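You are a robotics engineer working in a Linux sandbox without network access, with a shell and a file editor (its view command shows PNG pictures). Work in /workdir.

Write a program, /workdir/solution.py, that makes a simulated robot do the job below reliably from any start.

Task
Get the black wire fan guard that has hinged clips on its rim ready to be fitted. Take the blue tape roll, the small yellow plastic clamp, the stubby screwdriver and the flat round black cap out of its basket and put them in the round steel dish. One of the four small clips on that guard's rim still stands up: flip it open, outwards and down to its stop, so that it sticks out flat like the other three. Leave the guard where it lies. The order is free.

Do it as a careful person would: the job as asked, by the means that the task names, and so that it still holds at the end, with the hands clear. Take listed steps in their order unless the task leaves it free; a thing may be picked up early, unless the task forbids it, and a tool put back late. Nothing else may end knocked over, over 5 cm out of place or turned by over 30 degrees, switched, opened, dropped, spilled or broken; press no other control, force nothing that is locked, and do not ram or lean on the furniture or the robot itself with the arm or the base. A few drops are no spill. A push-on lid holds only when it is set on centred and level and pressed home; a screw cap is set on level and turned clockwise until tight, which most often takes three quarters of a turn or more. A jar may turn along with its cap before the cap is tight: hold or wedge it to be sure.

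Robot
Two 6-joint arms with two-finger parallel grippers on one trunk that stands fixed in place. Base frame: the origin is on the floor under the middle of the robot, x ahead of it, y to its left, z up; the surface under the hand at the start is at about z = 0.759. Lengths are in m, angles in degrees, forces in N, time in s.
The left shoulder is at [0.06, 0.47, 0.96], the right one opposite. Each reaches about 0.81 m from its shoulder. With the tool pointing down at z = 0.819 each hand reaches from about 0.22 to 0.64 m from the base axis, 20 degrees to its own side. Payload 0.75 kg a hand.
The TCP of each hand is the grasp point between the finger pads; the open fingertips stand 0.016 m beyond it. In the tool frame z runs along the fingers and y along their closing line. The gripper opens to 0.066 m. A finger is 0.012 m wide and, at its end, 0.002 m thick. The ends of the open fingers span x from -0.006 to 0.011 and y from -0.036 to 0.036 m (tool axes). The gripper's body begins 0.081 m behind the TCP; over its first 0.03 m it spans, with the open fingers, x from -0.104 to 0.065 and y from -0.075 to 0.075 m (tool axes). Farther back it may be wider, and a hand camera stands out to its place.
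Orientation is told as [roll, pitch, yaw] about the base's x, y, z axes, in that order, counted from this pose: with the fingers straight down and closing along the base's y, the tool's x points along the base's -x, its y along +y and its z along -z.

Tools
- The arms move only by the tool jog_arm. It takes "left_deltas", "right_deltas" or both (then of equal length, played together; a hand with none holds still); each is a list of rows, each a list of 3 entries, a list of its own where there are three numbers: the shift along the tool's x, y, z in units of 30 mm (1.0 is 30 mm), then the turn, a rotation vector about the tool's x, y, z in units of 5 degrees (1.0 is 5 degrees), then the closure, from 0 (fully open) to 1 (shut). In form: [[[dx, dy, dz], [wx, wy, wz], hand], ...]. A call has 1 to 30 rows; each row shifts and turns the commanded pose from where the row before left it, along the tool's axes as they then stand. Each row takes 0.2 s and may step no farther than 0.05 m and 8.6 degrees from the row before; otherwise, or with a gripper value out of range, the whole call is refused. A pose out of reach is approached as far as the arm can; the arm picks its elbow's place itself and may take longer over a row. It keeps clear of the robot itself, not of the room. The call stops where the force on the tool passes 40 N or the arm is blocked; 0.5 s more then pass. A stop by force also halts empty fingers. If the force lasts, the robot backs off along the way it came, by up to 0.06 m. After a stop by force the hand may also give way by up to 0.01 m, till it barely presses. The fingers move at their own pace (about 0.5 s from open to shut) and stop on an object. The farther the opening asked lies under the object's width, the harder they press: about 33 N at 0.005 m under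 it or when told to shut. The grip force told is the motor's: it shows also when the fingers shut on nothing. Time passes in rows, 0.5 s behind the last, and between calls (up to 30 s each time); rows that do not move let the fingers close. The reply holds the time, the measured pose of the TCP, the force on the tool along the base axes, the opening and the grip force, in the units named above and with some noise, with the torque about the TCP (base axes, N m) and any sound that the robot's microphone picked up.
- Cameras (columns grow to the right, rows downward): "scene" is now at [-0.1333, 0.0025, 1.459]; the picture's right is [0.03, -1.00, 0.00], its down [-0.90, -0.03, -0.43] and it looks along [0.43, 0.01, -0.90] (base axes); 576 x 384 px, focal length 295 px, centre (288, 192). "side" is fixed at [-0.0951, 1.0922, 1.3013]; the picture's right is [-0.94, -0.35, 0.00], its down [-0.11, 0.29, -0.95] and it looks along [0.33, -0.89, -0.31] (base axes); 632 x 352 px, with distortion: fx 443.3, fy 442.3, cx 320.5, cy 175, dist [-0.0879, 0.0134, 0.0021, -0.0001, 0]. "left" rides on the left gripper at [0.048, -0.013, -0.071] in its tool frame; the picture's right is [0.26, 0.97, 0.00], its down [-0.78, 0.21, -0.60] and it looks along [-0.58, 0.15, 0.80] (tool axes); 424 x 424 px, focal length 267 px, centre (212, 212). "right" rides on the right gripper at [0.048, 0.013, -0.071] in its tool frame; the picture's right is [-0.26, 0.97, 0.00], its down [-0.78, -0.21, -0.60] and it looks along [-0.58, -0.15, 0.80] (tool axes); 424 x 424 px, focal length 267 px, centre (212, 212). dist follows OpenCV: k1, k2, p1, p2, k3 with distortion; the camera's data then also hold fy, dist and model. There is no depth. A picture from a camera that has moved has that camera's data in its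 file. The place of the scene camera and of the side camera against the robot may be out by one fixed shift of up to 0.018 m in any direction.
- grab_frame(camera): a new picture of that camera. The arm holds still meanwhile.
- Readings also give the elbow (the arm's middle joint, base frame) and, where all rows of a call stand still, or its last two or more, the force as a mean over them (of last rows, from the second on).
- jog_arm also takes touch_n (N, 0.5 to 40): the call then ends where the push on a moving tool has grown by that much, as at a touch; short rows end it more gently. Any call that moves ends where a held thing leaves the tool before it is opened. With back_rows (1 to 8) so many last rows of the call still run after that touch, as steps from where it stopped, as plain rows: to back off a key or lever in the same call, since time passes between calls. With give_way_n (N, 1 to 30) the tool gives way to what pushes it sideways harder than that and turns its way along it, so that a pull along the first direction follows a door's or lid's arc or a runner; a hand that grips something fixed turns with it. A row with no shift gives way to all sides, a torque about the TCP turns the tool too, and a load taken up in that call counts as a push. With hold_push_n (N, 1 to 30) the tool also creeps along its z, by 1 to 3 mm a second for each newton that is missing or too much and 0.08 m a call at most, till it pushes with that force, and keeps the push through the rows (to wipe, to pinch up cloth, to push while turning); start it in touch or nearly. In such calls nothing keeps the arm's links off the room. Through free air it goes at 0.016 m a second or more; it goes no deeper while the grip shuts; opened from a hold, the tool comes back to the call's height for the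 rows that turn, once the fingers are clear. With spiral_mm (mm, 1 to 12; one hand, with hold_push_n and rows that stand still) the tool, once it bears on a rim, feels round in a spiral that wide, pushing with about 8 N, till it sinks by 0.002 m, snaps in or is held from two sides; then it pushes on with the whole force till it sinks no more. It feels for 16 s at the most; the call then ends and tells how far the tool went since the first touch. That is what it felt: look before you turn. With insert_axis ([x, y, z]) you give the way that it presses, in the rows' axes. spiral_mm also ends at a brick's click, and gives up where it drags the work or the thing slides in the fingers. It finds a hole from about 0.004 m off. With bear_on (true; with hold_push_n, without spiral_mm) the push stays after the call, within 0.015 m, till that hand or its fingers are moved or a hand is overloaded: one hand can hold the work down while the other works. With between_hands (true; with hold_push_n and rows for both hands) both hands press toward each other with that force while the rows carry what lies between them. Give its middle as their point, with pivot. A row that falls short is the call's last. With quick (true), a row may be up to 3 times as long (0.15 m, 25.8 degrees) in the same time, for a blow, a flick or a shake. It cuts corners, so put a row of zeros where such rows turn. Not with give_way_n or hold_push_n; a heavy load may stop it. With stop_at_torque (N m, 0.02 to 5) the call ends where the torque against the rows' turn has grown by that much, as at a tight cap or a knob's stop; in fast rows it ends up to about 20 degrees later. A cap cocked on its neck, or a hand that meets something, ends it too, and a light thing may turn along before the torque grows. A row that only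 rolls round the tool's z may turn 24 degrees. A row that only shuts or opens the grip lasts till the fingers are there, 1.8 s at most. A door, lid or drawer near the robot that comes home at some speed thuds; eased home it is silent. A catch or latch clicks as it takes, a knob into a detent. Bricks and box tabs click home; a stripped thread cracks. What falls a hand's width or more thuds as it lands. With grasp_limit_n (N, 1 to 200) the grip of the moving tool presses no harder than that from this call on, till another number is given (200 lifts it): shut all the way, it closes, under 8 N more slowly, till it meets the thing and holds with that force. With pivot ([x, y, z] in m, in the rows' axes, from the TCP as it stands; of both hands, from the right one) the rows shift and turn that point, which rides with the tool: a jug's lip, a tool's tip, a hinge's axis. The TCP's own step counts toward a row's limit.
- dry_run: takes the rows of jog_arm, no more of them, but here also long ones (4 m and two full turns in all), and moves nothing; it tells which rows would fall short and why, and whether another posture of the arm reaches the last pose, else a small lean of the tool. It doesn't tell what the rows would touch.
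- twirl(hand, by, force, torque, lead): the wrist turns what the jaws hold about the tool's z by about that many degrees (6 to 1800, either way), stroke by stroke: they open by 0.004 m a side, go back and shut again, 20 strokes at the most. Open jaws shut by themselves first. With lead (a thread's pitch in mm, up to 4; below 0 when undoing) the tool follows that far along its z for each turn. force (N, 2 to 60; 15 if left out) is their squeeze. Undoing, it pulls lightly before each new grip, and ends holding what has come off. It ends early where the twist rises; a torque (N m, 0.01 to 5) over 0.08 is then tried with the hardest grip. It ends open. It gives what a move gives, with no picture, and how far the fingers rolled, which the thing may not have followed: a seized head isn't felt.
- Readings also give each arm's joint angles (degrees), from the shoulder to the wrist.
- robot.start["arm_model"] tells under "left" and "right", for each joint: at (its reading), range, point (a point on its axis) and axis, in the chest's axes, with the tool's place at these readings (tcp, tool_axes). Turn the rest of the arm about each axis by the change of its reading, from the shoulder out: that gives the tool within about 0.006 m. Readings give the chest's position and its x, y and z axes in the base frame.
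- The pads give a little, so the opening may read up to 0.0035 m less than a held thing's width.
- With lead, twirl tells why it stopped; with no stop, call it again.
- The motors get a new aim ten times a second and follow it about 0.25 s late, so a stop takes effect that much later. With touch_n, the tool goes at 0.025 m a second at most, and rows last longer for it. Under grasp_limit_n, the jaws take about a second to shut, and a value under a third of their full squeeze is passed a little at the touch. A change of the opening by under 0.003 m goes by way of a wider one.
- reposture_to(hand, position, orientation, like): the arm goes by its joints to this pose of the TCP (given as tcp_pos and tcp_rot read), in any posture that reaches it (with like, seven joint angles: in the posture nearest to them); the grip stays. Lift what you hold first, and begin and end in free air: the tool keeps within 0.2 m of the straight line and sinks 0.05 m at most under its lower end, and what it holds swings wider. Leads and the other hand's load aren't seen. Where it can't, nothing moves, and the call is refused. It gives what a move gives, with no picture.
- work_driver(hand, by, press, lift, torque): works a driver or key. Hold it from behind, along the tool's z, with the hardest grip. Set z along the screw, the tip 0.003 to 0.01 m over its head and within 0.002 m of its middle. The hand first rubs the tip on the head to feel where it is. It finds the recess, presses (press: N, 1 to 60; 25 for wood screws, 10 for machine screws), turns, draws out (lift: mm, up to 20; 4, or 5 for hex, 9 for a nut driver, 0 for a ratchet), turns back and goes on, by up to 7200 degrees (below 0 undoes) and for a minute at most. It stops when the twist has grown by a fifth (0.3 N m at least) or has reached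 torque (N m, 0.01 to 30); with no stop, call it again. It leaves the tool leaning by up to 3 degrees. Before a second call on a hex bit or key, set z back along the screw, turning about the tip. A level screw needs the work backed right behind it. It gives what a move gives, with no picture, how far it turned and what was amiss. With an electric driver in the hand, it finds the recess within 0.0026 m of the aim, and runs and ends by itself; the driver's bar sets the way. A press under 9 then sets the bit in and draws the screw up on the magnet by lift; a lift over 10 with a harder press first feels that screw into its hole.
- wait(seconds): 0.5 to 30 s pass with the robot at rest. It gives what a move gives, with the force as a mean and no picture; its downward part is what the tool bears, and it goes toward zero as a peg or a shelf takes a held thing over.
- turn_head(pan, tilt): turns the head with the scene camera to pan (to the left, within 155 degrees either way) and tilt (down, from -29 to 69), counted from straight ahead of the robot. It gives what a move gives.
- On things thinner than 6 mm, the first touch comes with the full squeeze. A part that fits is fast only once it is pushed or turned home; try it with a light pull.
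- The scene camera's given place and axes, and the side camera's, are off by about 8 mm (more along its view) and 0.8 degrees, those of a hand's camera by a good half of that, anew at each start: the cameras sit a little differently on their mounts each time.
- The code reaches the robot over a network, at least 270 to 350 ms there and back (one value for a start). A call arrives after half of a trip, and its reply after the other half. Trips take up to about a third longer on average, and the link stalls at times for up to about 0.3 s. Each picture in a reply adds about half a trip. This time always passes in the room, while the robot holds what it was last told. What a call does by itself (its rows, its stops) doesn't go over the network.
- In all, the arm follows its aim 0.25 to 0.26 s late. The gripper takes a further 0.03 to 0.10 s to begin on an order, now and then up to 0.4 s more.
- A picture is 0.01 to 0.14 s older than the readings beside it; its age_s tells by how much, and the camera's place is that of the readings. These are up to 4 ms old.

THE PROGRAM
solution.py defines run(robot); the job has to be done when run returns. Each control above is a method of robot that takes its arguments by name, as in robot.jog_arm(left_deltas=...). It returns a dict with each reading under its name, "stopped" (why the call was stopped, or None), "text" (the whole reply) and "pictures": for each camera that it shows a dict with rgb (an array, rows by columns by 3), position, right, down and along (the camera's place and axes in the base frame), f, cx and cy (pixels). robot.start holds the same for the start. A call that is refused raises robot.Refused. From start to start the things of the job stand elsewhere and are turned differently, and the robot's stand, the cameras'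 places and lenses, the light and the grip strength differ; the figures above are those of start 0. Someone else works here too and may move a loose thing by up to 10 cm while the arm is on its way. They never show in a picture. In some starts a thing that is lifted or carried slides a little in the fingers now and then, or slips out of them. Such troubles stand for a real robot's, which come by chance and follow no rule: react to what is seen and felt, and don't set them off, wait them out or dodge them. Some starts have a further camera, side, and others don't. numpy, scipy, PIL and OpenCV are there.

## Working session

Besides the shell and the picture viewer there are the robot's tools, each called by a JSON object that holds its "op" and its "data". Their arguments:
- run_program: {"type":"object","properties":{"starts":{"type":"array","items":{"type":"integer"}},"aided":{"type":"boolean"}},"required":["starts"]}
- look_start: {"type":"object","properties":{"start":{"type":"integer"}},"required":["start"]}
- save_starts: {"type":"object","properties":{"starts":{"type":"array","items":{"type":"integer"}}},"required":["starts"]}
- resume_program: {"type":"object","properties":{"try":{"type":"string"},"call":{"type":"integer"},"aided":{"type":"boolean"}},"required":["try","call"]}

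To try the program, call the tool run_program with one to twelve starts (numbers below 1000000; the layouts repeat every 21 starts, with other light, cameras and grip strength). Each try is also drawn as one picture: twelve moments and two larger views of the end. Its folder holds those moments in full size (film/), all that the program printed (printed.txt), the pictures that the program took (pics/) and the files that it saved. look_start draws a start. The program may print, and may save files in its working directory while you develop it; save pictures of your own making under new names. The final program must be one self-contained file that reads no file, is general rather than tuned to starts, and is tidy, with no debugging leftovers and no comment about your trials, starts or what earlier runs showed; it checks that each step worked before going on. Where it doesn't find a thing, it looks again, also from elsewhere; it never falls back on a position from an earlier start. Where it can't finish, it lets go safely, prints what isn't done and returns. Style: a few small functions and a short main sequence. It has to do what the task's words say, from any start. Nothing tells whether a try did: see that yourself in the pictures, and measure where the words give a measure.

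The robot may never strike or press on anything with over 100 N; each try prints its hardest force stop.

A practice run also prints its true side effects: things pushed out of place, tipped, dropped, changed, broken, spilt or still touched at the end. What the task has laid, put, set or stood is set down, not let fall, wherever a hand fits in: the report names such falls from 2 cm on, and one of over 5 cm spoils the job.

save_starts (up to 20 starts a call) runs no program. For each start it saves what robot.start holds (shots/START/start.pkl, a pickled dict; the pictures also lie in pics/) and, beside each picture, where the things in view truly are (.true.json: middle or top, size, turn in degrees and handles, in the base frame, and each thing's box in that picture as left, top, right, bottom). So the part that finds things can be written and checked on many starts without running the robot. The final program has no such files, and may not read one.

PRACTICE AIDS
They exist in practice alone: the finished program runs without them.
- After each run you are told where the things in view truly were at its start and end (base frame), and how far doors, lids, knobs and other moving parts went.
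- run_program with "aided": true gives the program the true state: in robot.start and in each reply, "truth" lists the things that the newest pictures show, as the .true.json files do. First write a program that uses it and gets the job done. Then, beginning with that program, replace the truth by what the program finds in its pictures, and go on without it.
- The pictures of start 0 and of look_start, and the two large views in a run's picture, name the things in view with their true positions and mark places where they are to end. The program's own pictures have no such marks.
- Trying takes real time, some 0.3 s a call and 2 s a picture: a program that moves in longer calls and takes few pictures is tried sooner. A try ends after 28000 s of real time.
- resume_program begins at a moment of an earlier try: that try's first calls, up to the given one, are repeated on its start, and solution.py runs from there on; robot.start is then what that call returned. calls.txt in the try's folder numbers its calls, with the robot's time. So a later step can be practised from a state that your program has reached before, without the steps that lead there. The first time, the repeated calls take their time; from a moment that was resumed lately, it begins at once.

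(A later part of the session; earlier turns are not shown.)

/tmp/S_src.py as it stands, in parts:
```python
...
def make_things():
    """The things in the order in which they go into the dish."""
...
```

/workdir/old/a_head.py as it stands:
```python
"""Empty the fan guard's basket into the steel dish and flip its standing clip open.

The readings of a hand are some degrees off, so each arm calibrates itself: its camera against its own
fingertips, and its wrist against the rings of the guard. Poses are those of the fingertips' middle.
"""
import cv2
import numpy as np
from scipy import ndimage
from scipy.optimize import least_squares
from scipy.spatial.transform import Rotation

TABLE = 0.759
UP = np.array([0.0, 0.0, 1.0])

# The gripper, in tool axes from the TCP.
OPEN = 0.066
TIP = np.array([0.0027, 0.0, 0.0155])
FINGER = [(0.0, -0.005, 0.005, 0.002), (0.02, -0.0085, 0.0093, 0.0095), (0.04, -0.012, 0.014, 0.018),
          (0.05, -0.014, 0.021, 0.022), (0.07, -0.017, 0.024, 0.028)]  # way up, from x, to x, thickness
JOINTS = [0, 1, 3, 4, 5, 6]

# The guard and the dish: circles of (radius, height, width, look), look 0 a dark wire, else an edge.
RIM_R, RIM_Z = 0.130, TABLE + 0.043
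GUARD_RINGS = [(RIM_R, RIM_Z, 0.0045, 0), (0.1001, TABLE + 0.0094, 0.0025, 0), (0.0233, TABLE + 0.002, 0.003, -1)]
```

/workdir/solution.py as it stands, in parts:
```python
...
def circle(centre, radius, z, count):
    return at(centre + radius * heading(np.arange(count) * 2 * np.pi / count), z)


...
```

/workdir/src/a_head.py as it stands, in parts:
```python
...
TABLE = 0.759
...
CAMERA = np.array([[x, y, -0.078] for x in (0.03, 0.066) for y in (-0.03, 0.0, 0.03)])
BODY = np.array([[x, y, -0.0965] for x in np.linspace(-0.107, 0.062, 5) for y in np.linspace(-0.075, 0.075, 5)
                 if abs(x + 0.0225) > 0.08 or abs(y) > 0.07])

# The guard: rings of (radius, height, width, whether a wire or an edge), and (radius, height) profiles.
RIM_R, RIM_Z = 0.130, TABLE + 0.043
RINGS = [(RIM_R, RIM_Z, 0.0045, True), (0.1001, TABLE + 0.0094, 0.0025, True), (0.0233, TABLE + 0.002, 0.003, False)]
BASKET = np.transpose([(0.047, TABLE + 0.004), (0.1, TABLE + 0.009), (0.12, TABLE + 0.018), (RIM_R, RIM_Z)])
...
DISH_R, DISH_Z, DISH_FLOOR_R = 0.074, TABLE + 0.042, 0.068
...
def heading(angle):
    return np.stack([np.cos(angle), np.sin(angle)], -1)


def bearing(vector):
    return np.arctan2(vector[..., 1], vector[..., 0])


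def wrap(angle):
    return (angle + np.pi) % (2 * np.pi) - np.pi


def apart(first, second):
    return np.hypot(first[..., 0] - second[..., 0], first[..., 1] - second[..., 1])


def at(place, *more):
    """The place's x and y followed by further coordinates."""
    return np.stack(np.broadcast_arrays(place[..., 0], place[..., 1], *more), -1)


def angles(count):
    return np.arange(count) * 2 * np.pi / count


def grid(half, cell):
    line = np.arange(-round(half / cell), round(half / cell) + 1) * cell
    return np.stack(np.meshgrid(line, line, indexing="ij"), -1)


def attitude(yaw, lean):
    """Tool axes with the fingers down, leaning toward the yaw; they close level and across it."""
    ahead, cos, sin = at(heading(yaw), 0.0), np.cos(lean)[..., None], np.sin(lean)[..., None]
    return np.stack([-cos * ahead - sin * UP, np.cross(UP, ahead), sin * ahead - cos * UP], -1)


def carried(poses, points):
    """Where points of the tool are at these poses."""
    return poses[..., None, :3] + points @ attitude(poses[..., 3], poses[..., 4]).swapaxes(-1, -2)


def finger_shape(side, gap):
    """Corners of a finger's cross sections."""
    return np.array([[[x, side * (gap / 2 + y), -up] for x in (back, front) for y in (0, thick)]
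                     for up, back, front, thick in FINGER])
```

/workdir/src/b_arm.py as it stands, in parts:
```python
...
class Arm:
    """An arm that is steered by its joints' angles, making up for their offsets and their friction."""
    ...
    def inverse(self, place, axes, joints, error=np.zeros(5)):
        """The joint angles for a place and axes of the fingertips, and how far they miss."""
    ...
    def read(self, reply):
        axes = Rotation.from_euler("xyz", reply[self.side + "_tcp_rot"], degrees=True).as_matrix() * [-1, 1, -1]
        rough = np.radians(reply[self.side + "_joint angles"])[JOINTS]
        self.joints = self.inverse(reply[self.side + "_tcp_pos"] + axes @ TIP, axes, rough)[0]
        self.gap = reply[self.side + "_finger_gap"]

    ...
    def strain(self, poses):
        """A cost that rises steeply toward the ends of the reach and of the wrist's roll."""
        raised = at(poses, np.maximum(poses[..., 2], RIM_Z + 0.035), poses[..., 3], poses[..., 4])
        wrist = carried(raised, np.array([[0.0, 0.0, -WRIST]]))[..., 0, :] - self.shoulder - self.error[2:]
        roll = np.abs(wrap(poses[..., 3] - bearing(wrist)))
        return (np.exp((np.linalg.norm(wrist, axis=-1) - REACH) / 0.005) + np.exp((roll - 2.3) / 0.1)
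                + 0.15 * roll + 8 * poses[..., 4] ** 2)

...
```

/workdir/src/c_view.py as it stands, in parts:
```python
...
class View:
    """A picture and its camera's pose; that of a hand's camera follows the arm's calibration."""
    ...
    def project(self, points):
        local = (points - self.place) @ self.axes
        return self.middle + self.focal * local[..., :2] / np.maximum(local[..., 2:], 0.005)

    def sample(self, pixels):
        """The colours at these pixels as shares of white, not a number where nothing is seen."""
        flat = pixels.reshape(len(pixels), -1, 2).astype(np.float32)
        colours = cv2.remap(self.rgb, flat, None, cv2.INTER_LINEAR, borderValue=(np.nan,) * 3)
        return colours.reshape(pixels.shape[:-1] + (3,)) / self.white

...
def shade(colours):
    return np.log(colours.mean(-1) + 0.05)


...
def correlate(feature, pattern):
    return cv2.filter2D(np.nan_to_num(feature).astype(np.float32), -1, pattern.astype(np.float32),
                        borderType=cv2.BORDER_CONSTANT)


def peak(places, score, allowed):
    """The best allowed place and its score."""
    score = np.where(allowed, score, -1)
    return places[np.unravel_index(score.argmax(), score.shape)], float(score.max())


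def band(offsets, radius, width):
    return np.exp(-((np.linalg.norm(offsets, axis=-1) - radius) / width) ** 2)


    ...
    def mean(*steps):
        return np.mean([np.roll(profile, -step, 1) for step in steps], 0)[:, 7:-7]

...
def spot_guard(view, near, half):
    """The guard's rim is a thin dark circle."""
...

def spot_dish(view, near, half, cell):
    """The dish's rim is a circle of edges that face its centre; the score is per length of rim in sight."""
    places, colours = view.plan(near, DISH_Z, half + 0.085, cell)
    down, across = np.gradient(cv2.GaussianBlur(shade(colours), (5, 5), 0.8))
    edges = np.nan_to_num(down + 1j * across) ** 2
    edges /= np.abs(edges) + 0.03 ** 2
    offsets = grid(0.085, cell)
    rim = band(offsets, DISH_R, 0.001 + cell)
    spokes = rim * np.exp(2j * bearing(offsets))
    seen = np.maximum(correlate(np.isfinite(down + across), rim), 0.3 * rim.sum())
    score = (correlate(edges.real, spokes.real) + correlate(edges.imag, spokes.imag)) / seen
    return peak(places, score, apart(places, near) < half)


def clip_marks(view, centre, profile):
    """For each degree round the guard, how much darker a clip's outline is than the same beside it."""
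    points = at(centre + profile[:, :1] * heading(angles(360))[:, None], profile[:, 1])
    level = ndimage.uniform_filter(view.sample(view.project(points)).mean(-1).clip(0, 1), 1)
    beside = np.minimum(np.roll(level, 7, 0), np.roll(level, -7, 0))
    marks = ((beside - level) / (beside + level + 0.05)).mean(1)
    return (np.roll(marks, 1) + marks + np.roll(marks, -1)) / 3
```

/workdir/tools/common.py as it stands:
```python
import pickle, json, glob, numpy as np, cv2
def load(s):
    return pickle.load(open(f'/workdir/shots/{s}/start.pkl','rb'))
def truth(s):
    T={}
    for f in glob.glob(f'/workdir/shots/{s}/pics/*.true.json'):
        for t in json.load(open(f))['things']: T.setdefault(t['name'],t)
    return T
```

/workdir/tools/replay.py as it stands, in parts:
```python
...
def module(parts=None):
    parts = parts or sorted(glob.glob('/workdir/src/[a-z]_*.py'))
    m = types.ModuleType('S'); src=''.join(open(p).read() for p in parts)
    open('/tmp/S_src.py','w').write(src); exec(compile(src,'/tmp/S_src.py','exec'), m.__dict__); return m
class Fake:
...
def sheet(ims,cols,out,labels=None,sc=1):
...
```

View /tmp/a.png

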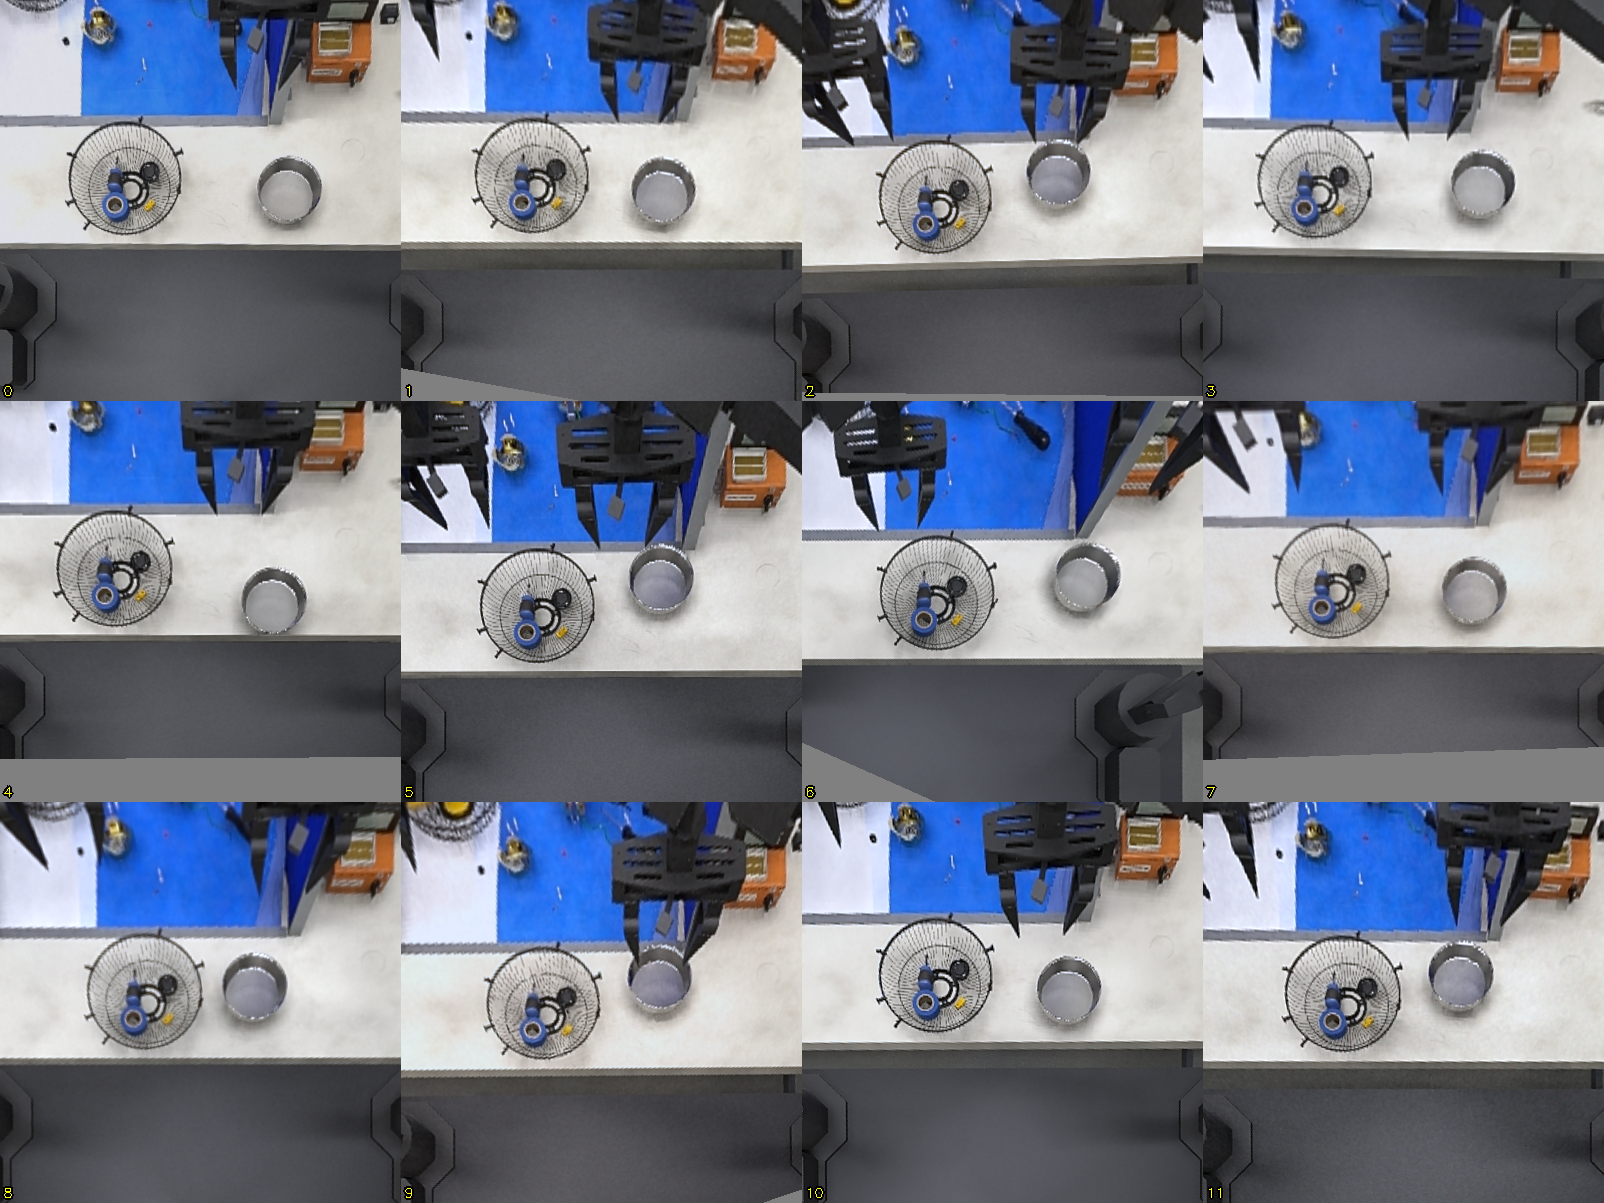

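```bash
cd /workdir; python3 - <<'E'
import re
p='src/c_view.py'; s=open(p).read()
a=s.index('def spot_dish'); b=s.index('def clip_marks')
s=s[:a]+'''def spot_dish(view, near, half, cell):
    """The dish's rim and floor are circles of edges that face its centre; the score is per length in sight."""
    offsets, score = grid(0.085, cell), 0
    for radius, z, weight in ((DISH_R, DISH_Z, 0.6), (DISH_FLOOR_R, TABLE, 0.4)):
        places, colours = view.plan(near, z, half + 0.085, cell)
        down, across = np.gradient(cv2.GaussianBlur(shade(colours), (5, 5), 0.8))
        edges = np.nan_to_num(down + 1j * across) ** 2
        edges /= np.abs(edges) + 0.03 ** 2
        ring = band(offsets, radius, 0.001 + cell)
        spokes = ring * np.exp(2j * bearing(offsets))
        seen = np.maximum(correlate(np.isfinite(down + across), ring), 0.3 * ring.sum())
        score += weight * (correlate(edges.real, spokes.real) + correlate(edges.imag, spokes.imag)) / seen
    return peak(places, score, apart(places, near) < half)


'''+s[b:]
s=s.replace("level = ndimage.uniform_filter(view.sample(view.project(points)).mean(-1).clip(0, 1), 1)","level = view.sample(view.project(points)).mean(-1)")
open(p,'w').write(s)
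E
cat > src/e_bench.py <<'E'
# ---------------------------------------------------------------- the map, and plans on it

class Bench:
    """Where the guard, the dish and the things are, and where the bench is bare or cluttered."""

    def __init__(self):
        self.things = make_things()
        self.guard = self.dish = self.corner = self.to_edge = self.to_clutter = None

    def chart(self, view):
        """Make the map from the head camera's view; tells whether it shows the guard and the dish."""
        ahead = np.array([0.35, 0.0])
        guard = spot_guard(view, ahead, 0.5)[0]
        eye, trials = view.place, []
        for share in np.linspace(0.95, 1.05, 11):  # the rim's size tells the camera's distance
            view.place = at(guard, RIM_Z) + share * (eye - at(guard, RIM_Z))
            trials.append((*spot_guard(view, guard, 0.02), view.place))
        guard, guard_score, view.place = max(trials, key=lambda trial: trial[1])
        dish, dish_score = spot_dish(view, ahead, 0.6, 0.002)
        self.scores = guard_score, dish_score
        if guard_score < 0.15 or dish_score < 0.33 or apart(guard, dish) < RIM_R + DISH_R:
            return False
        places, colours = view.plan(guard, TABLE, 0.8, 0.005)
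        bare = (colours.min(-1) > 0.7) & (np.ptp(colours, axis=-1) < 0.15)
        for centre, radius, z in ((guard, RIM_R, RIM_Z), (dish, DISH_R, DISH_Z)):
            for share in np.linspace(0, (z - TABLE) / (view.place[2] - TABLE), 3):
                bare |= apart(places + share * (view.place[:2] - places), centre) < radius + 0.005
        labels = ndimage.label(ndimage.binary_closing(bare))[0]
        bare = labels == labels[len(labels) // 2, len(labels) // 2]
        labels = ndimage.label(ndimage.binary_opening(~bare & np.logical_or.accumulate(bare), iterations=2))[0]
        clutter = (labels > 0) & (np.bincount(labels.ravel())[labels] > 400)
        self.guard, self.dish, self.corner = guard, dish, places[0, 0]
        self.to_edge = ndimage.distance_transform_edt(bare, 0.005)
        self.to_clutter = ndimage.distance_transform_edt(~clutter, 0.005) - ndimage.distance_transform_edt(clutter, 0.005)
        return True

    def look_up(self, distances, places):
        cells = ((places[..., :2] - self.corner) / 0.005).round().astype(int).clip(0, len(distances) - 1)
        return distances[cells[..., 0], cells[..., 1]]

    def open_space(self, places):
        return self.look_up(self.to_clutter, places)

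    def in_dish(self, places):
        return apart(places, self.dish) < DISH_FLOOR_R

    def floor(self, places):
        return np.interp(apart(places, self.guard), *BASKET, right=TABLE) + 0.002 * self.in_dish(places)

    def move_dish(self, dish):
        for thing in self.things:
            if thing.spot is not None and self.in_dish(thing.spot):
                thing.spot = thing.spot + at(dish - self.dish, 0.0)
        self.dish = dish

    def clearance(self, points, places, skip):
        """How far points are from the guard, the dish and the things, coming from above at these places."""
        height, gaps = points[..., 2] - TABLE, np.inf
        for centre, inner, flare, outer, top in ((self.guard, 0.108, 0.45, RIM_R + 0.03, RIM_Z + 0.005),
                                                 (self.dish, DISH_FLOOR_R, 0.12, DISH_R + 0.01, DISH_Z)):
            radius, inside = apart(points, centre), apart(places, centre)[..., None] < inner + 0.01
            gap = np.where(inside, inner + flare * height - radius, radius - outer)
            gaps = np.minimum(gaps, np.maximum(gap, points[..., 2] - top))
        for thing in self.things:
            if thing is not skip and thing.spot is not None:
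                above = points[..., 2] - self.floor(thing.spot) - thing.height
                for centre, radius in zip(thing.discs(thing.spot), thing.radii):
                    gaps = np.minimum(gaps, np.maximum(apart(points, centre) - radius, above))
        return gaps

    def crowding(self, poses):
        """A cost for bringing the gripper's body over clutter, which may be tall."""
        space = self.open_space(carried(poses, BODY)).min(-1)
        return 4 * np.logaddexp(0, (0.015 - space) / 0.008)

    def hold(self, thing, spots, flip, lean):
        """The poses in which the hand holds a thing at these spots, and what their tightness costs."""
        place = spots[..., :2] + thing.beside * heading(spots[..., 2] + np.pi / 2)
        z = self.floor(place) + (0.005 * np.sin(lean) if thing.is_thin else 0.007)
        poses = at(place, z, spots[..., 2] + flip, lean)
        play = np.where(self.in_dish(spots), LET_GO, APPROACH)[..., None, None]
        fingers = np.vstack([finger_shape(side, thing.width)[:4].reshape(-1, 3) for side in (1, -1)])
        hand = np.vstack([fingers, CAMERA]) + play / 2 * np.sign(np.vstack([fingers, CAMERA])) * [0, 1, 0]
        return poses, tightness(self.clearance(carried(poses, hand), spots, thing).min(-1) + 0.002) + self.crowding(poses)

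    def room_left(self, thing, spots):
        """How much wide space stays in the dish with the thing at these spots."""
        cells = self.dish + grid(0.048, 0.008).reshape(-1, 2)
        room = self.clearance(at(cells, TABLE), self.dish, thing)
        own = (apart(cells[:, None], thing.discs(spots)[..., None, :, :]) - thing.radii).min(-1)
        return np.maximum(np.minimum(room, own) - 0.02, 0).sum(-1)

    def free_spots(self, thing):
        """Spots in the dish and on the bare bench, by place and yaw, and what each costs."""
        middle = (self.guard + self.dish) / 2
        inside, outside = self.dish + grid(0.06, 0.004).reshape(-1, 2), middle + grid(0.2, 0.0125).reshape(-1, 2)
        outside = outside[(apart(outside, self.guard) > RIM_R + 0.04) & (apart(outside, self.dish) > DISH_R + 0.02)]
        spots = at(np.vstack([inside[self.in_dish(inside)], outside])[:, None], angles(24))
        discs, in_dish = at(thing.discs(spots), TABLE), self.in_dish(spots)
        gaps = (self.clearance(discs, spots, thing) - thing.radii).min(-1)
        to_edge = (self.look_up(self.to_edge, discs) - thing.radii).min(-1)
        cost = np.where(in_dish, tightness(gaps), tightness(np.minimum(gaps - 0.006, (to_edge - 0.008) / 2)))
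        keep = cost.min(1) < np.where(in_dish[:, 0], cost[in_dish].min(), 0) + 20
        spots, cost, in_dish = spots[keep], cost[keep], in_dish[keep]
        room = self.room_left(thing, spots[in_dish])
        cost[in_dish] += 5 * (1 - room / (room.max() + 0.02))
        return spots, cost + np.where(in_dish, 0, 4 + 5 * apart(spots, middle))

    def plan(self, thing, arms):
        """The cheapest first leg to the dish: the arm, its grip, and the spots to take from and to put at."""
        spots, cost = self.free_spots(thing)
        starts = at(thing.spot, angles(24)) if thing.is_round else thing.spot[None]
        in_dish, takes, puts = self.in_dish(spots), {}, {}
        for grip in GRIPS:
            for table, where in ((takes, starts), (puts, spots)):
                poses, tight = self.hold(thing, where, *grip)
                table.update({(arm, grip): tight + arm.strain(poses) for arm in arms})
        onward = np.min([put + (cost + put)[in_dish].min() for put in puts.values()], 0)
        cost = cost + np.where(in_dish, 0, onward.min(1, keepdims=True) if thing.is_round else onward)
        key = min(puts, key=lambda key: takes[key].min() + (cost + puts[key]).min())
        self.debug = takes[key].min(), (cost + puts[key]).min(), puts[key].ravel()[(cost + puts[key]).argmin()]
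        return *key, starts[takes[key].argmin()], spots.reshape(-1, 3)[(cost + puts[key]).argmin()]


def tightness(clearance):
    return 4 * np.logaddexp(0, (0.004 - clearance) / 0.002)


E
python3 - <<'E'
p='/workdir/src/a_head.py'; s=open(p).read()
s=s.replace('''
# The guard:''','''GRIPS = [(flip, lean) for flip in (0.0, np.pi) for lean in (0.0, 0.2, 0.4)]
APPROACH, LET_GO = 0.018, 0.008  # opening beyond a thing's width

# The guard:''')
open(p,'w').write(s)
E
cat > tools/plansim.py <<'E'
import sys,time; sys.path.insert(0,'/workdir/tools')
from replay import *
from common import *
S=module(); np.set_printoptions(precision=3,suppress=True,linewidth=200)
NAMES=dict(zip(("stubby screwdriver","black cap","tape roll","yellow clamp"),('stubby screwdriver','base cap','insulating tape','plain yoke clamp')))
ims=[];lab=[]
for s in map(int,sys.argv[2:]):
    st=load(s); T=truth(s); v=S.View(st['pictures']['scene']); B=S.Bench(); t0=time.time(); ok=B.chart(v)
    g0=np.array(T['rear fan guard']['centre'][:2]); d0=np.array(T['steel parts dish']['centre'][:2])
    print(s,ok,np.round(B.scores,2),g0,d0,((B.guard-g0)*1e3).round(),((B.dish-d0-B.guard+g0)*1e3).round(),round(time.time()-t0,1))
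    if sys.argv[1]=='chart': continue
    arms=[S.Arm(Fake(st),k) for k in ('left','right')]
    for a in arms: a.error[2:4]=B.guard-g0
    for t in B.things:
        k=T[NAMES[t.name]]; y=np.radians(k['yaw']); t.spot=np.r_[np.array(k['centre'][:2])+B.guard-g0-(0.0235*S.heading(y) if 'screw' in t.name else 0),y]
    mid=(B.guard+B.dish)/2+[0,-0.02]; c=0.0011
    p,col=v.plan(mid,S.TABLE,0.24,c); im=np.nan_to_num(col*200).clip(0,255).astype(np.uint8).copy()
    im[np.abs(B.open_space(p))<0.006]=(255,0,0); im[np.abs(B.look_up(B.to_edge,p)-0.005)<0.002]=(0,160,0)
    px=lambda q: tuple(int(x) for x in ((q[:2]-p[0,0])/c)[::-1])
    cv2.circle(im,px(B.dish),int(S.DISH_FLOOR_R/c),(255,255,255),1)
    for t in B.things:
        for leg in range(3):
            t0=time.time(); arm,grip,a,b=B.plan(t,arms); t.spot=b
            pa,pb=B.hold(t,a,*grip)[0],B.hold(t,b,*grip)[0]
            el=[np.degrees(arm.inverse(q[:3]+[0,0,0.07],S.attitude(*q[3:]),arm.joints,arm.error)[0][2]).round() for q in (pa,pb)]
            gap=(B.clearance(S.at(t.discs(b),S.TABLE),b,t)-t.radii).min()
            print('   ',t.name[-6:],arm.side[0],'lean',grip[1],'yaw',np.degrees(S.wrap(np.array([pa[3],pb[3]]))).round(),'dish' if B.in_dish(b) else b[:2],'cost',np.round(B.debug,1),'gap',round(gap*1e3,1),'body',round(B.open_space(S.carried(pb,S.BODY)).min(),3),'elbow',el,round(time.time()-t0,1))
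            colr=(255,0,255) if arm.side=='left' else (0,255,255)
            for q,r in zip(t.discs(b),t.radii): cv2.circle(im,px(q),int(r/c),colr,1)
            f=S.carried(pb,np.array([[0,-t.width/2-0.006,0],[0,t.width/2+0.006,0]])); cv2.line(im,px(f[0]),px(f[1]),(255,255,0),1)
            if B.in_dish(b): break
    ims.append(im[::-1,::-1]); lab.append(s)
if ims: sheet(ims,4,'/tmp/a.png',lab)
E
export OMP_NUM_THREADS=1; python3 tools/plansim.py chart $(seq 0 39)
```

```text
0 True [0.66 0.56] [0.36 0.23] [ 0.338 -0.155] [ 12. -18.] [ 2. -3.] 0.6
1 True [0.57 0.53] [0.41 0.18] [ 0.38  -0.127] [14.  8.] [-6.  1.] 0.6
2 True [0.59 0.45] [0.41 0.18] [ 0.461 -0.11 ] [ 2. 10.] [11.  0.] 0.6
3 True [0.5  0.49] [0.41 0.18] [ 0.417 -0.213] [16. 12.] [-17.   1.] 0.6
4 True [0.62 0.54] [0.36 0.23] [ 0.29  -0.135] [16. 16.] [ 0. -3.] 0.6
5 True [0.69 0.51] [0.36 0.18] [ 0.425 -0.105] [-8.  6.] [-5. -3.] 0.6
6 True [0.65 0.5 ] [ 0.36 -0.07] [ 0.401 -0.419] [10. -8.] [-5. -1.] 0.6
7 True [0.43 0.54] [0.36 0.18] [ 0.343 -0.149] [12.  2.] [-7. -1.] 0.5
8 True [0.42 0.55] [0.36 0.13] [ 0.374 -0.123] [2. 6.] [-6. -1.] 0.5
9 True [0.57 0.41] [0.41 0.18] [ 0.471 -0.093] [-6.  0.] [ 7. -5.] 0.6
10 True [0.72 0.51] [0.41 0.18] [ 0.379 -0.132] [16.  0.] [ 5. -4.] 0.6
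11 True [0.66 0.47] [0.41 0.18] [ 0.458 -0.091] [10.  4.] [ 4. -3.] 0.7
12 True [0.56 0.48] [0.41 0.23] [ 0.48  -0.035] [ 0. 20.] [-6. -1.] 0.6
13 True [0.56 0.55] [0.36 0.23] [ 0.429 -0.068] [14. -8.] [-11.   0.] 0.5
14 True [0.63 0.44] [0.41 0.18] [ 0.424 -0.14 ] [ -8. -12.] [-6. -4.] 0.6
15 True [0.48 0.51] [0.41 0.18] [ 0.431 -0.13 ] [30. 10.] [-7.  2.] 0.5
16 True [0.48 0.55] [0.41 0.18] [ 0.393 -0.161] [ -6. -16.] [-1. -1.] 0.6
17 True [0.28 0.53] [0.36 0.23] [ 0.411 -0.115] [-12.   0.] [-15.   1.] 0.5
18 True [0.44 0.57] [0.41 0.13] [ 0.358 -0.114] [  0. -20.] [-6.  0.] 0.5
19 True [0.51 0.51] [0.41 0.18] [ 0.353 -0.182] [8. 4.] [11. -6.] 0.7
20 True [0.29 0.52] [0.41 0.23] [ 0.39 -0.05] [ 2. 12.] [-6.  0.] 0.6
21 True [0.41 0.57] [0.36 0.23] [ 0.338 -0.155] [ 6. 40.] [-4.  3.] 0.5
22 True [0.47 0.57] [0.41 0.18] [ 0.38  -0.127] [14. -2.] [-12.   1.] 0.4
23 True [0.33 0.41] [0.41 0.18] [ 0.461 -0.11 ] [-4.  2.] [-7.  2.] 0.4
24 True [0.64 0.48] [0.41 0.18] [ 0.417 -0.213] [-2. -4.] [ 9. -5.] 0.4
25 True [0.73 0.56] [0.36 0.23] [ 0.29  -0.135] [ 10. -18.] [-2. -1.] 0.5
26 True [0.69 0.46] [0.36 0.18] [ 0.425 -0.105] [ 2. -6.] [-5.  1.] 0.5
27 True [0.45 0.47] [ 0.36 -0.07] [ 0.401 -0.419] [-4. -4.] [-3. -1.] 0.5
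28 True [0.73 0.53] [0.36 0.18] [ 0.343 -0.149] [ -8. -10.] [ 5. -3.] 0.5
29 True [0.61 0.54] [0.36 0.13] [ 0.374 -0.123] [-12. -14.] [-4. -1.] 0.5
30 True [0.64 0.45] [0.41 0.18] [ 0.471 -0.093] [4. 0.] [-11.  -1.] 0.6
31 True [0.63 0.5 ] [0.41 0.18] [ 0.379 -0.132] [-12.  -6.] [ 7. -8.] 0.7
32 True [0.56 0.47] [0.41 0.18] [ 0.458 -0.091] [ 6. -8.] [-8. -1.] 0.5
33 True [0.7 0.4] [0.41 0.23] [ 0.48  -0.035] [ 0. -4.] [-2. -3.] 0.5
34 True [0.68 0.45] [0.36 0.23] [ 0.429 -0.068] [  0. -26.] [ 5. -2.] 0.5
35 True [0.65 0.46] [0.41 0.18] [ 0.424 -0.14 ] [16.  4.] [ 6. -2.] 0.5
36 True [0.56 0.51] [0.41 0.18] [ 0.431 -0.13 ] [ -6. -12.] [-7. -0.] 0.6
37 True [0.57 0.52] [0.41 0.18] [ 0.393 -0.161] [-8.  8.] [-1.  1.] 0.6
38 True [0.31 0.58] [0.36 0.23] [ 0.411 -0.115] [2. 4.] [-5. -3.] 0.5
39 True [0.56 0.5 ] [0.41 0.13] [ 0.358 -0.114] [-8. -8.] [-4. -2.] 0.5
```

```bash
cd /workdir; export OMP_NUM_THREADS=1; time python3 tools/plansim.py plan 0 2 3 6 8 9 12 18
```

```text
0 True [0.66 0.56] [0.36 0.23] [ 0.338 -0.155] [ 12. -18.] [ 2. -3.] 0.6
    driver l lean 0.0 yaw [  0. -60.] [ 0.337 -0.007] cost [0.1 8.  0. ] gap 24.5 body 0.08 elbow [np.float64(112.0), np.float64(65.0)] 2.1
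    driver r lean 0.0 yaw [120.  60.] dish cost [0.2 3.7 0.4] gap 11.0 body 0.08 elbow [np.float64(57.0), np.float64(96.0)] 1.8
    ck cap l lean 0.0 yaw [-90. -60.] [ 0.337 -0.007] cost [0.2 8.9 0. ] gap 36.8 body 0.08 elbow [np.float64(93.0), np.float64(65.0)] 1.0
    ck cap r lean 0.0 yaw [60.  0.] dish cost [0.  4.7 0.3] gap 11.0 body 0.045 elbow [np.float64(57.0), np.float64(95.0)] 0.9
    e roll l lean 0.0 yaw [-45. -60.] [ 0.337 -0.007] cost [ 0.  19.8  0. ] gap 30.8 body 0.1 elbow [np.float64(122.0), np.float64(65.0)] 0.4
    e roll r lean 0.0 yaw [60. 75.] dish cost [ 0.  15.6  0.4] gap -0.9 body 0.075 elbow [np.float64(56.0), np.float64(106.0)] 0.4
     clamp l lean 0.0 yaw [ -45. -105.] [0.362 0.006] cost [ 0.  16.8  0.1] gap 30.9 body 0.085 elbow [np.float64(108.0), np.float64(65.0)] 1.5
     clamp r lean 0.2 yaw [75. 30.] dish cost [ 0.4 12.3  3.9] gap 3.5 body 0.045 elbow [np.float64(65.0), np.float64(99.0)] 1.5
2 True [0.59 0.45] [0.41 0.18] [ 0.461 -0.11 ] [ 2. 10.] [11.  0.] 0.6
    driver l lean 0.0 yaw [  0. -90.] [ 0.33  -0.005] cost [0.2 8.9 0.2] gap 26.9 body 0.175 elbow [np.float64(94.0), np.float64(54.0)] 1.8
    driver r lean 0.0 yaw [ 90. 150.] dish cost [0.1 4.  0.7] gap 11.0 body 0.056 elbow [np.float64(66.0), np.float64(72.0)] 1.7
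    ck cap l lean 0.0 yaw [-90. -90.] [ 0.343 -0.005] cost [ 0.2 10.7  0.3] gap 21.8 body 0.165 elbow [np.float64(70.0), np.float64(51.0)] 0.7
    ck cap r lean 0.0 yaw [60. 90.] dish cost [0.  5.8 1.6] gap 9.9 body 0.035 elbow [np.float64(63.0), np.float64(48.0)] 0.7
    e roll l lean 0.0 yaw [ -45. -120.] [ 0.355 -0.018] cost [ 0.  25.3  0.3] gap 24.1 body 0.15 elbow [np.float64(106.0), np.float64(53.0)] 0.2
    e roll r lean 0.4 yaw [60.  0.] dish cost [ 1.3 19.1  5.9] gap 0.1 body 0.01 elbow [np.float64(94.0), np.float64(69.0)] 0.2
     clamp l lean 0.0 yaw [ -45. -105.] [0.343 0.007] cost [ 0.  21.   0.2] gap 19.1 body 0.15 elbow [np.float64(89.0), np.float64(57.0)] 1.2
     clamp r lean 0.2 yaw [ 75. 105.] dish cost [ 0.4 15.9  4.9] gap 1.5 body 0.063 elbow [np.float64(75.0), np.float64(72.0)] 1.2
3 True [0.5  0.49] [0.41 0.18] [ 0.417 -0.213] [16. 12.] [-17.   1.] 0.6
    driver l lean 0.0 yaw [  0. -90.] [ 0.346 -0.004] cost [0.1 8.4 0.2] gap 27.2 body 0.156 elbow [np.float64(94.0), np.float64(53.0)] 2.1
    driver r lean 0.0 yaw [90. 60.] dish cost [0.1 3.7 0.4] gap 11.0 body 0.059 elbow [np.float64(66.0), np.float64(95.0)] 1.8
    ck cap l lean 0.0 yaw [-90. -90.] [ 0.346 -0.004] cost [0.2 9.7 0.2] gap 26.7 body 0.156 elbow [np.float64(70.0), np.float64(54.0)] 0.9
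    ck cap r lean 0.0 yaw [ 60. 105.] dish cost [0.  5.1 0.5] gap 11.6 body 0.096 elbow [np.float64(66.0), np.float64(102.0)] 1.0
    e roll l lean 0.0 yaw [ -45. -120.] [ 0.358 -0.017] cost [ 0.  26.3  0.2] gap 28.2 body 0.149 elbow [np.float64(106.0), np.float64(55.0)] 0.5
    e roll r lean 0.2 yaw [60. 15.] dish cost [ 0.3 21.4  0.6] gap -3.8 body 0.045 elbow [np.float64(82.0), np.float64(101.0)] 0.5
     clamp l lean 0.0 yaw [ -45. -120.] [0.346 0.008] cost [ 0.  17.7  0.2] gap 24.2 body 0.146 elbow [np.float64(89.0), np.float64(59.0)] 1.6
     clamp r lean 0.0 yaw [ 60. -75.] dish cost [ 0.  13.2  5.6] gap 4.2 body 0.132 elbow [np.float64(62.0), np.float64(111.0)] 1.5
6 True [0.65 0.5 ] [ 0.36 -0.07] [ 0.401 -0.419] [10. -8.] [-5. -1.] 0.6
    driver r lean 0.0 yaw [0. 0.] dish cost [0.2 3.9 0.4] gap 10.8 body 0.045 elbow [np.float64(66.0), np.float64(125.0)] 1.6
    ck cap r lean 0.0 yaw [ 90. 120.] dish cost [0.2 5.1 0.7] gap 10.0 body 0.05 elbow [np.float64(81.0), np.float64(123.0)] 0.7
    e roll r lean 0.4 yaw [75.  0.] dish cost [ 1.4 19.2  2.7] gap -1.6 body 0.03 elbow [np.float64(103.0), np.float64(129.0)] 0.4
     clamp r lean 0.0 yaw [135. -60.] dish cost [ 0.2 15.4  5.5] gap 2.2 body 0.067 elbow [np.float64(97.0), np.float64(130.0)] 1.4
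8 True [0.42 0.55] [0.36 0.13] [ 0.374 -0.123] [2. 6.] [-6. -1.] 0.6
    driver l lean 0.4 yaw [  0. -60.] dish cost [1.4 7.  2.4] gap 19.7 body 0.076 elbow [np.float64(111.0), np.float64(51.0)] 1.8
    ck cap r lean 0.4 yaw [30. 15.] dish cost [ 4.4 12.8  4.4] gap 1.8 body 0.047 elbow [np.float64(44.0), np.float64(98.0)] 0.5
    e roll l lean 0.0 yaw [ -60. -120.] [ 0.266 -0.053] cost [ 0.  34.4  0.2] gap 7.4 body 0.186 elbow [np.float64(106.0), np.float64(57.0)] 0.3
    e roll r lean 0.0 yaw [-15.  60.] dish cost [ 0.2 21.8  0.3] gap -4.2 body 0.056 elbow [np.float64(97.0), np.float64(98.0)] 0.3
     clamp l lean 0.0 yaw [ -45. -120.] [ 0.266 -0.041] cost [ 0.  16.1  0.4] gap 25.4 body 0.166 elbow [np.float64(86.0), np.float64(54.0)] 1.1
     clamp r lean 0.2 yaw [60.  0.] dish cost [ 0.5 10.1  3.8] gap 6.0 body 0.03 elbow [np.float64(99.0), np.float64(94.0)] 1.2
9 True [0.57 0.41] [0.41 0.18] [ 0.471 -0.093] [-6.  0.] [ 7. -5.] 0.6
    driver l lean 0.0 yaw [   0. -105.] [ 0.325 -0.009] cost [0.1 8.9 0.2] gap 19.7 body 0.155 elbow [np.float64(94.0), np.float64(56.0)] 1.8
    driver r lean 0.0 yaw [ 75. 150.] dish cost [0.  4.  0.7] gap 11.0 body 0.049 elbow [np.float64(63.0), np.float64(67.0)] 1.7
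    ck cap l lean 0.0 yaw [ -90. -105.] [ 0.338 -0.009] cost [ 0.2 11.8  0.2] gap 15.2 body 0.145 elbow [np.float64(70.0), np.float64(53.0)] 0.6
    ck cap r lean 0.2 yaw [60. 90.] dish cost [0.3 6.4 2.1] gap 7.4 body 0.029 elbow [np.float64(77.0), np.float64(59.0)] 0.7
    e roll l lean 0.0 yaw [ -45. -105.] [ 0.338 -0.022] cost [ 0.  24.6  0.2] gap 21.0 body 0.165 elbow [np.float64(106.0), np.float64(56.0)] 0.2
    e roll r lean 0.4 yaw [60. 15.] dish cost [ 1.3 18.5  6.3] gap 0.8 body 0.01 elbow [np.float64(94.0), np.float64(70.0)] 0.2
     clamp l lean 0.0 yaw [ -45. -120.] [ 0.325 -0.009] cost [ 0.  24.1  0.2] gap 28.7 body 0.15 elbow [np.float64(89.0), np.float64(57.0)] 1.2
     clamp r lean 0.2 yaw [60. 90.] dish cost [ 0.3 19.   8.9] gap 2.1 body 0.058 elbow [np.float64(79.0), np.float64(71.0)] 1.1
12 True [0.56 0.48] [0.41 0.23] [ 0.48  -0.035] [ 0. 20.] [-6. -1.] 0.4
    driver l lean 0.4 yaw [  0. -45.] dish cost [1.4 6.9 2.4] gap 16.0 body 0.04 elbow [np.float64(119.0), np.float64(56.0)] 1.6
    ck cap l lean 0.0 yaw [-90. -60.] [0.342 0.029] cost [ 0.2 21.3  0. ] gap 30.6 body 0.123 elbow [np.float64(81.0), np.float64(61.0)] 0.5
    ck cap r lean 0.4 yaw [45. 30.] dish cost [ 1.3 15.3  9.2] gap 6.1 body 0.005 elbow [np.float64(85.0), np.float64(54.0)] 0.5
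    e roll l lean 0.0 yaw [-45. -60.] [0.354 0.042] cost [ 0.  36.4  0. ] gap 17.8 body 0.132 elbow [np.float64(114.0), np.float64(63.0)] 0.3
    e roll r lean 0.0 yaw [120.  45.] dish cost [ 0.2 31.6  1.3] gap -8.6 body 0.035 elbow [np.float64(55.0), np.float64(53.0)] 0.4
     clamp l lean 0.0 yaw [ -45. -120.] [0.354 0.054] cost [ 0.  20.6  0.2] gap 27.4 body 0.125 elbow [np.float64(99.0), np.float64(68.0)] 1.2
     clamp r lean 0.4 yaw [60. 45.] dish cost [ 1.3 14.6  8.2] gap 5.6 body 0.018 elbow [np.float64(77.0), np.float64(58.0)] 1.3
18 True [0.44 0.57] [0.41 0.13] [ 0.358 -0.114] [  0. -20.] [-6.  0.] 0.5
    driver l lean 0.4 yaw [  0. -60.] dish cost [1.4 6.7 2.2] gap 13.3 body 0.12 elbow [np.float64(103.0), np.float64(56.0)] 1.4
    ck cap l lean 0.4 yaw [-15. -90.] dish cost [ 1.4 27.2 20.4] gap 5.1 body 0.166 elbow [np.float64(84.0), np.float64(45.0)] 0.3
    e roll l lean 0.2 yaw [-45. -60.] dish cost [ 0.3 45.   4. ] gap -14.2 body 0.125 elbow [np.float64(108.0), np.float64(50.0)] 0.3
     clamp l lean 0.4 yaw [-45. -45.] dish cost [ 1.9 19.9 14.5] gap 7.8 body 0.079 elbow [np.float64(102.0), np.float64(43.0)] 0.9
real	0m58.351s
user	0m54.235s
sys	0m4.128s
```

View /tmp/a.png

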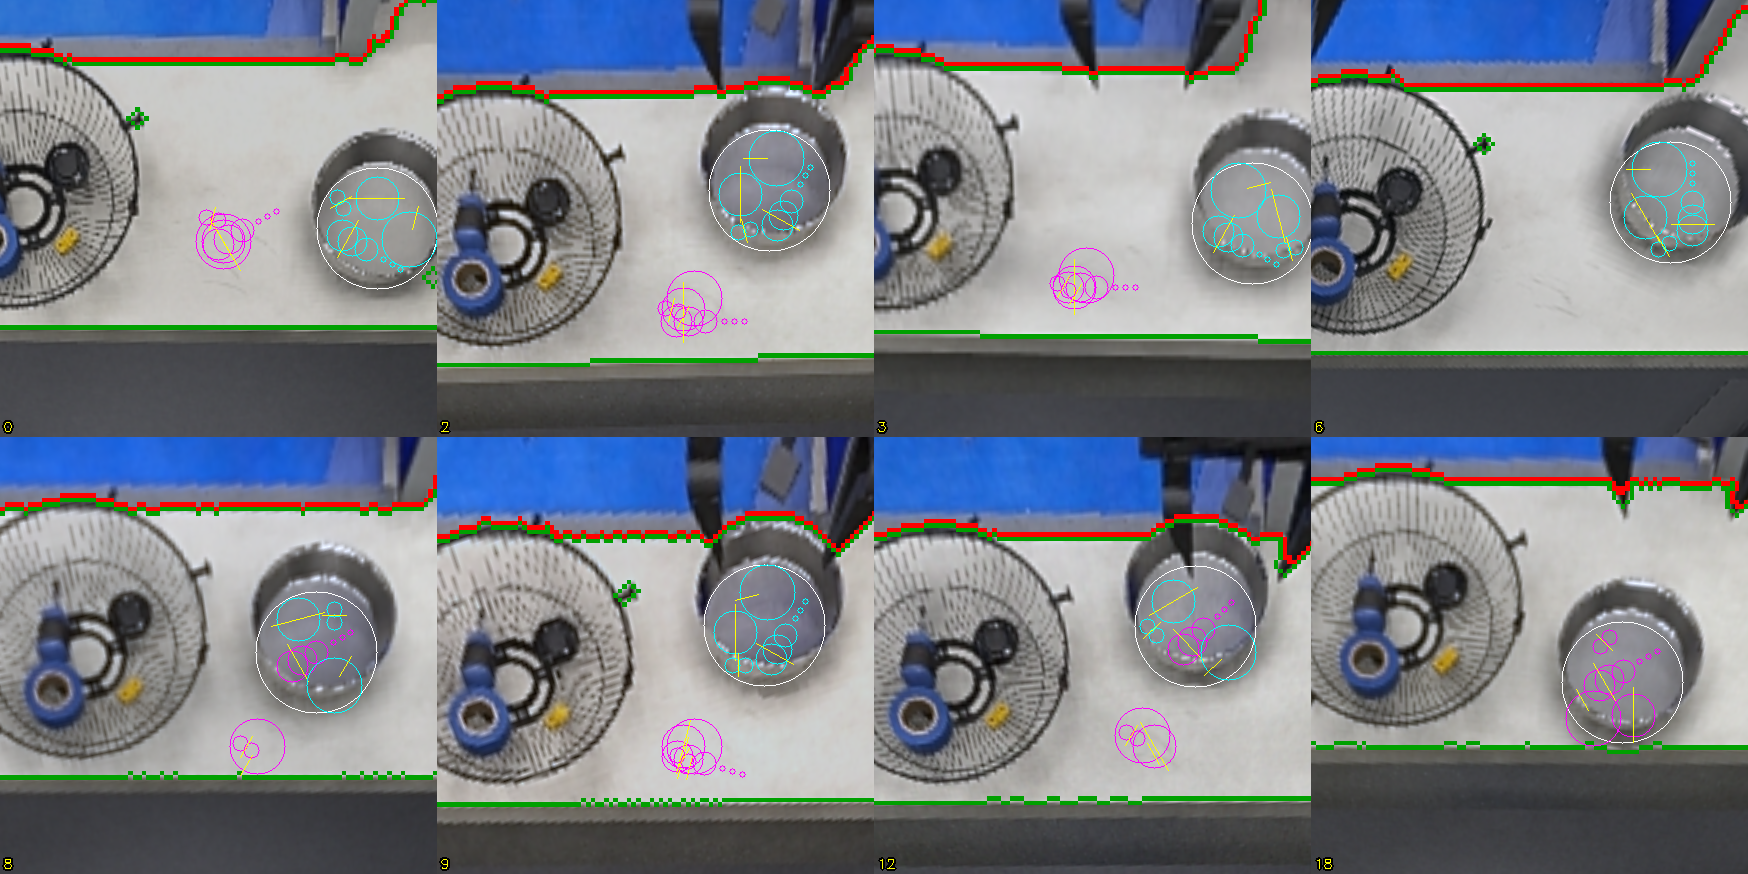

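```bash
cd /workdir; export OMP_NUM_THREADS=1; cat > /tmp/pack.py <<'E'
import numpy as np
from scipy.optimize import differential_evolution as de
D=np.array([(-0.007, 0.018), (0.006, 0.017), (0.024, 0.014), (0.045, 0.004), (0.056, 0.004), (0.067, 0.004)])
for over in (0,1):
  for clamp in (0,1):
    def f(x):
        s=np.c_[x[0]+D[:,0],np.full(6,x[1])]; t=x[2:4]; c=x[4:6]; k=x[6:8]; n=np.linalg.norm
        g=[0.070-n(s,axis=1)-D[:,1],[0.068-n(t)-0.031,0.068-n(c)-0.025,n(t-c)-0.056],n(s-t,axis=1)-D[:,1]-0.031,(n(s-c,axis=1)-D[:,1]-0.025)[:3 if over else 6]]
        if clamp: g+=[[0.068-n(k)-0.012,n(k-t)-0.043,n(k-c)-0.037],n(s-k,axis=1)-D[:,1]-0.012]
        return -np.concatenate(g).min()
    r=de(f,[(-.06,.06)]*8,seed=1,maxiter=400,tol=1e-4); print(over,clamp,round(-r.fun*1e3,1),(r.x*1e3).round())
E
python3 /tmp/pack.py
```

```text
0 0 6.8 [-20.  36.  29.  -9. -34. -13.  40. -41.]
0 1 6.7 [-20.  36. -23. -19.  36.   1.  21. -42.]
1 0 6.9 [-20.  36. -23. -20.  36.   3. -21.  -8.]
1 1 6.9 [-20.  36. -23. -20.  36.   3.  25. -41.]
```

```bash
cd /workdir; export OMP_NUM_THREADS=1; cat > /tmp/pack.py <<'E'
import numpy as np
from scipy.optimize import differential_evolution as de
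D=np.array([(-0.007, 0.018), (0.006, 0.017), (0.024, 0.014), (0.045, 0.004), (0.056, 0.004), (0.067, 0.004)])
n=lambda v:np.linalg.norm(v,axis=-1)
def fing(c,yaw,half,z0,h):
    up=h-z0; th=np.interp(up,[0,.02,.04],[.002,.0095,.018]); w=np.interp(up,[0,.02,.04],[.005,.009,.013])
    a=np.array([np.cos(yaw),np.sin(yaw)]); b=np.array([-a[1],a[0]])
    return np.array([c+a*x*w+b*s*(half+th) for x in (-1,0,1) for s in (-1,1)])
for order in ('SCT','CST'):
  for play in (0.004,0.003):
    def f(x,full=False):
        s=np.c_[x[0]+D[:,0],np.full(6,x[1])]; t=x[2:4]; c=x[4:6]; k=x[6:8]
        g=[0.070-n(s)-D[:,1],[0.068-n(t)-0.031,0.068-n(c)-0.025,n(t-c)-0.056],n(s-t)-D[:,1]-0.031,(n(s-c)-D[:,1]-0.025)[:3 if order=='CST' else 6]]
        g+=[0.073-n(fing(x[:2],0,0.0175+play,0.011,0.042)),0.073-n(fing(c,x[8],0.0245+play,0.002,0.042))]
        if order=='SCT': g+=[(n(fing(c,x[8],0.0245+play,0.002,0.022)[:,None]-s)-D[:,1]).ravel()]
        g+=[[0.068-n(k)-0.014,n(k-t)-0.045,n(k-c)-0.039],n(s-k)-D[:,1]-0.014]
        return -np.concatenate(g).min()
    for seed in (1,2):
        r=de(f,[(-.06,.06)]*8+[(0,3.2)],seed=seed,maxiter=300,tol=1e-3,popsize=12); print(order,play,round(-r.fun*1e3,1),(r.x[:8]*1e3).round(),np.degrees(r.x[8]).round())
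E
time python3 /tmp/pack.py
```

```text
SCT 0.004 3.1 [-42.   6.  12. -32.  10.  38.  51.   0.] 75.0
SCT 0.004 3.1 [-42.   6.  12. -32.  10.  38. -37. -33.] 75.0
SCT 0.003 3.1 [-41.   6.  12. -32.  11.  38. -31.  40.] 74.0
SCT 0.003 3.4 [-12.  31. -26. -21.  36. -12.  14. -49.] 164.0
CST 0.004 3.8 [-25.  23.  29. -16. -30. -24.  22.  45.] 38.0
CST 0.004 3.9 [-12.  29. -18. -28.  38.  -5. -49.   9.] 173.0
CST 0.003 4.6 [-36.  14.   5. -32.  30.  23. -44. -23.] 37.0
CST 0.003 2.8 [-12.  31. -28. -20.  31. -26.  50.  11.] 139.0
real	0m53.550s
user	0m53.466s
sys	0m0.072s
```

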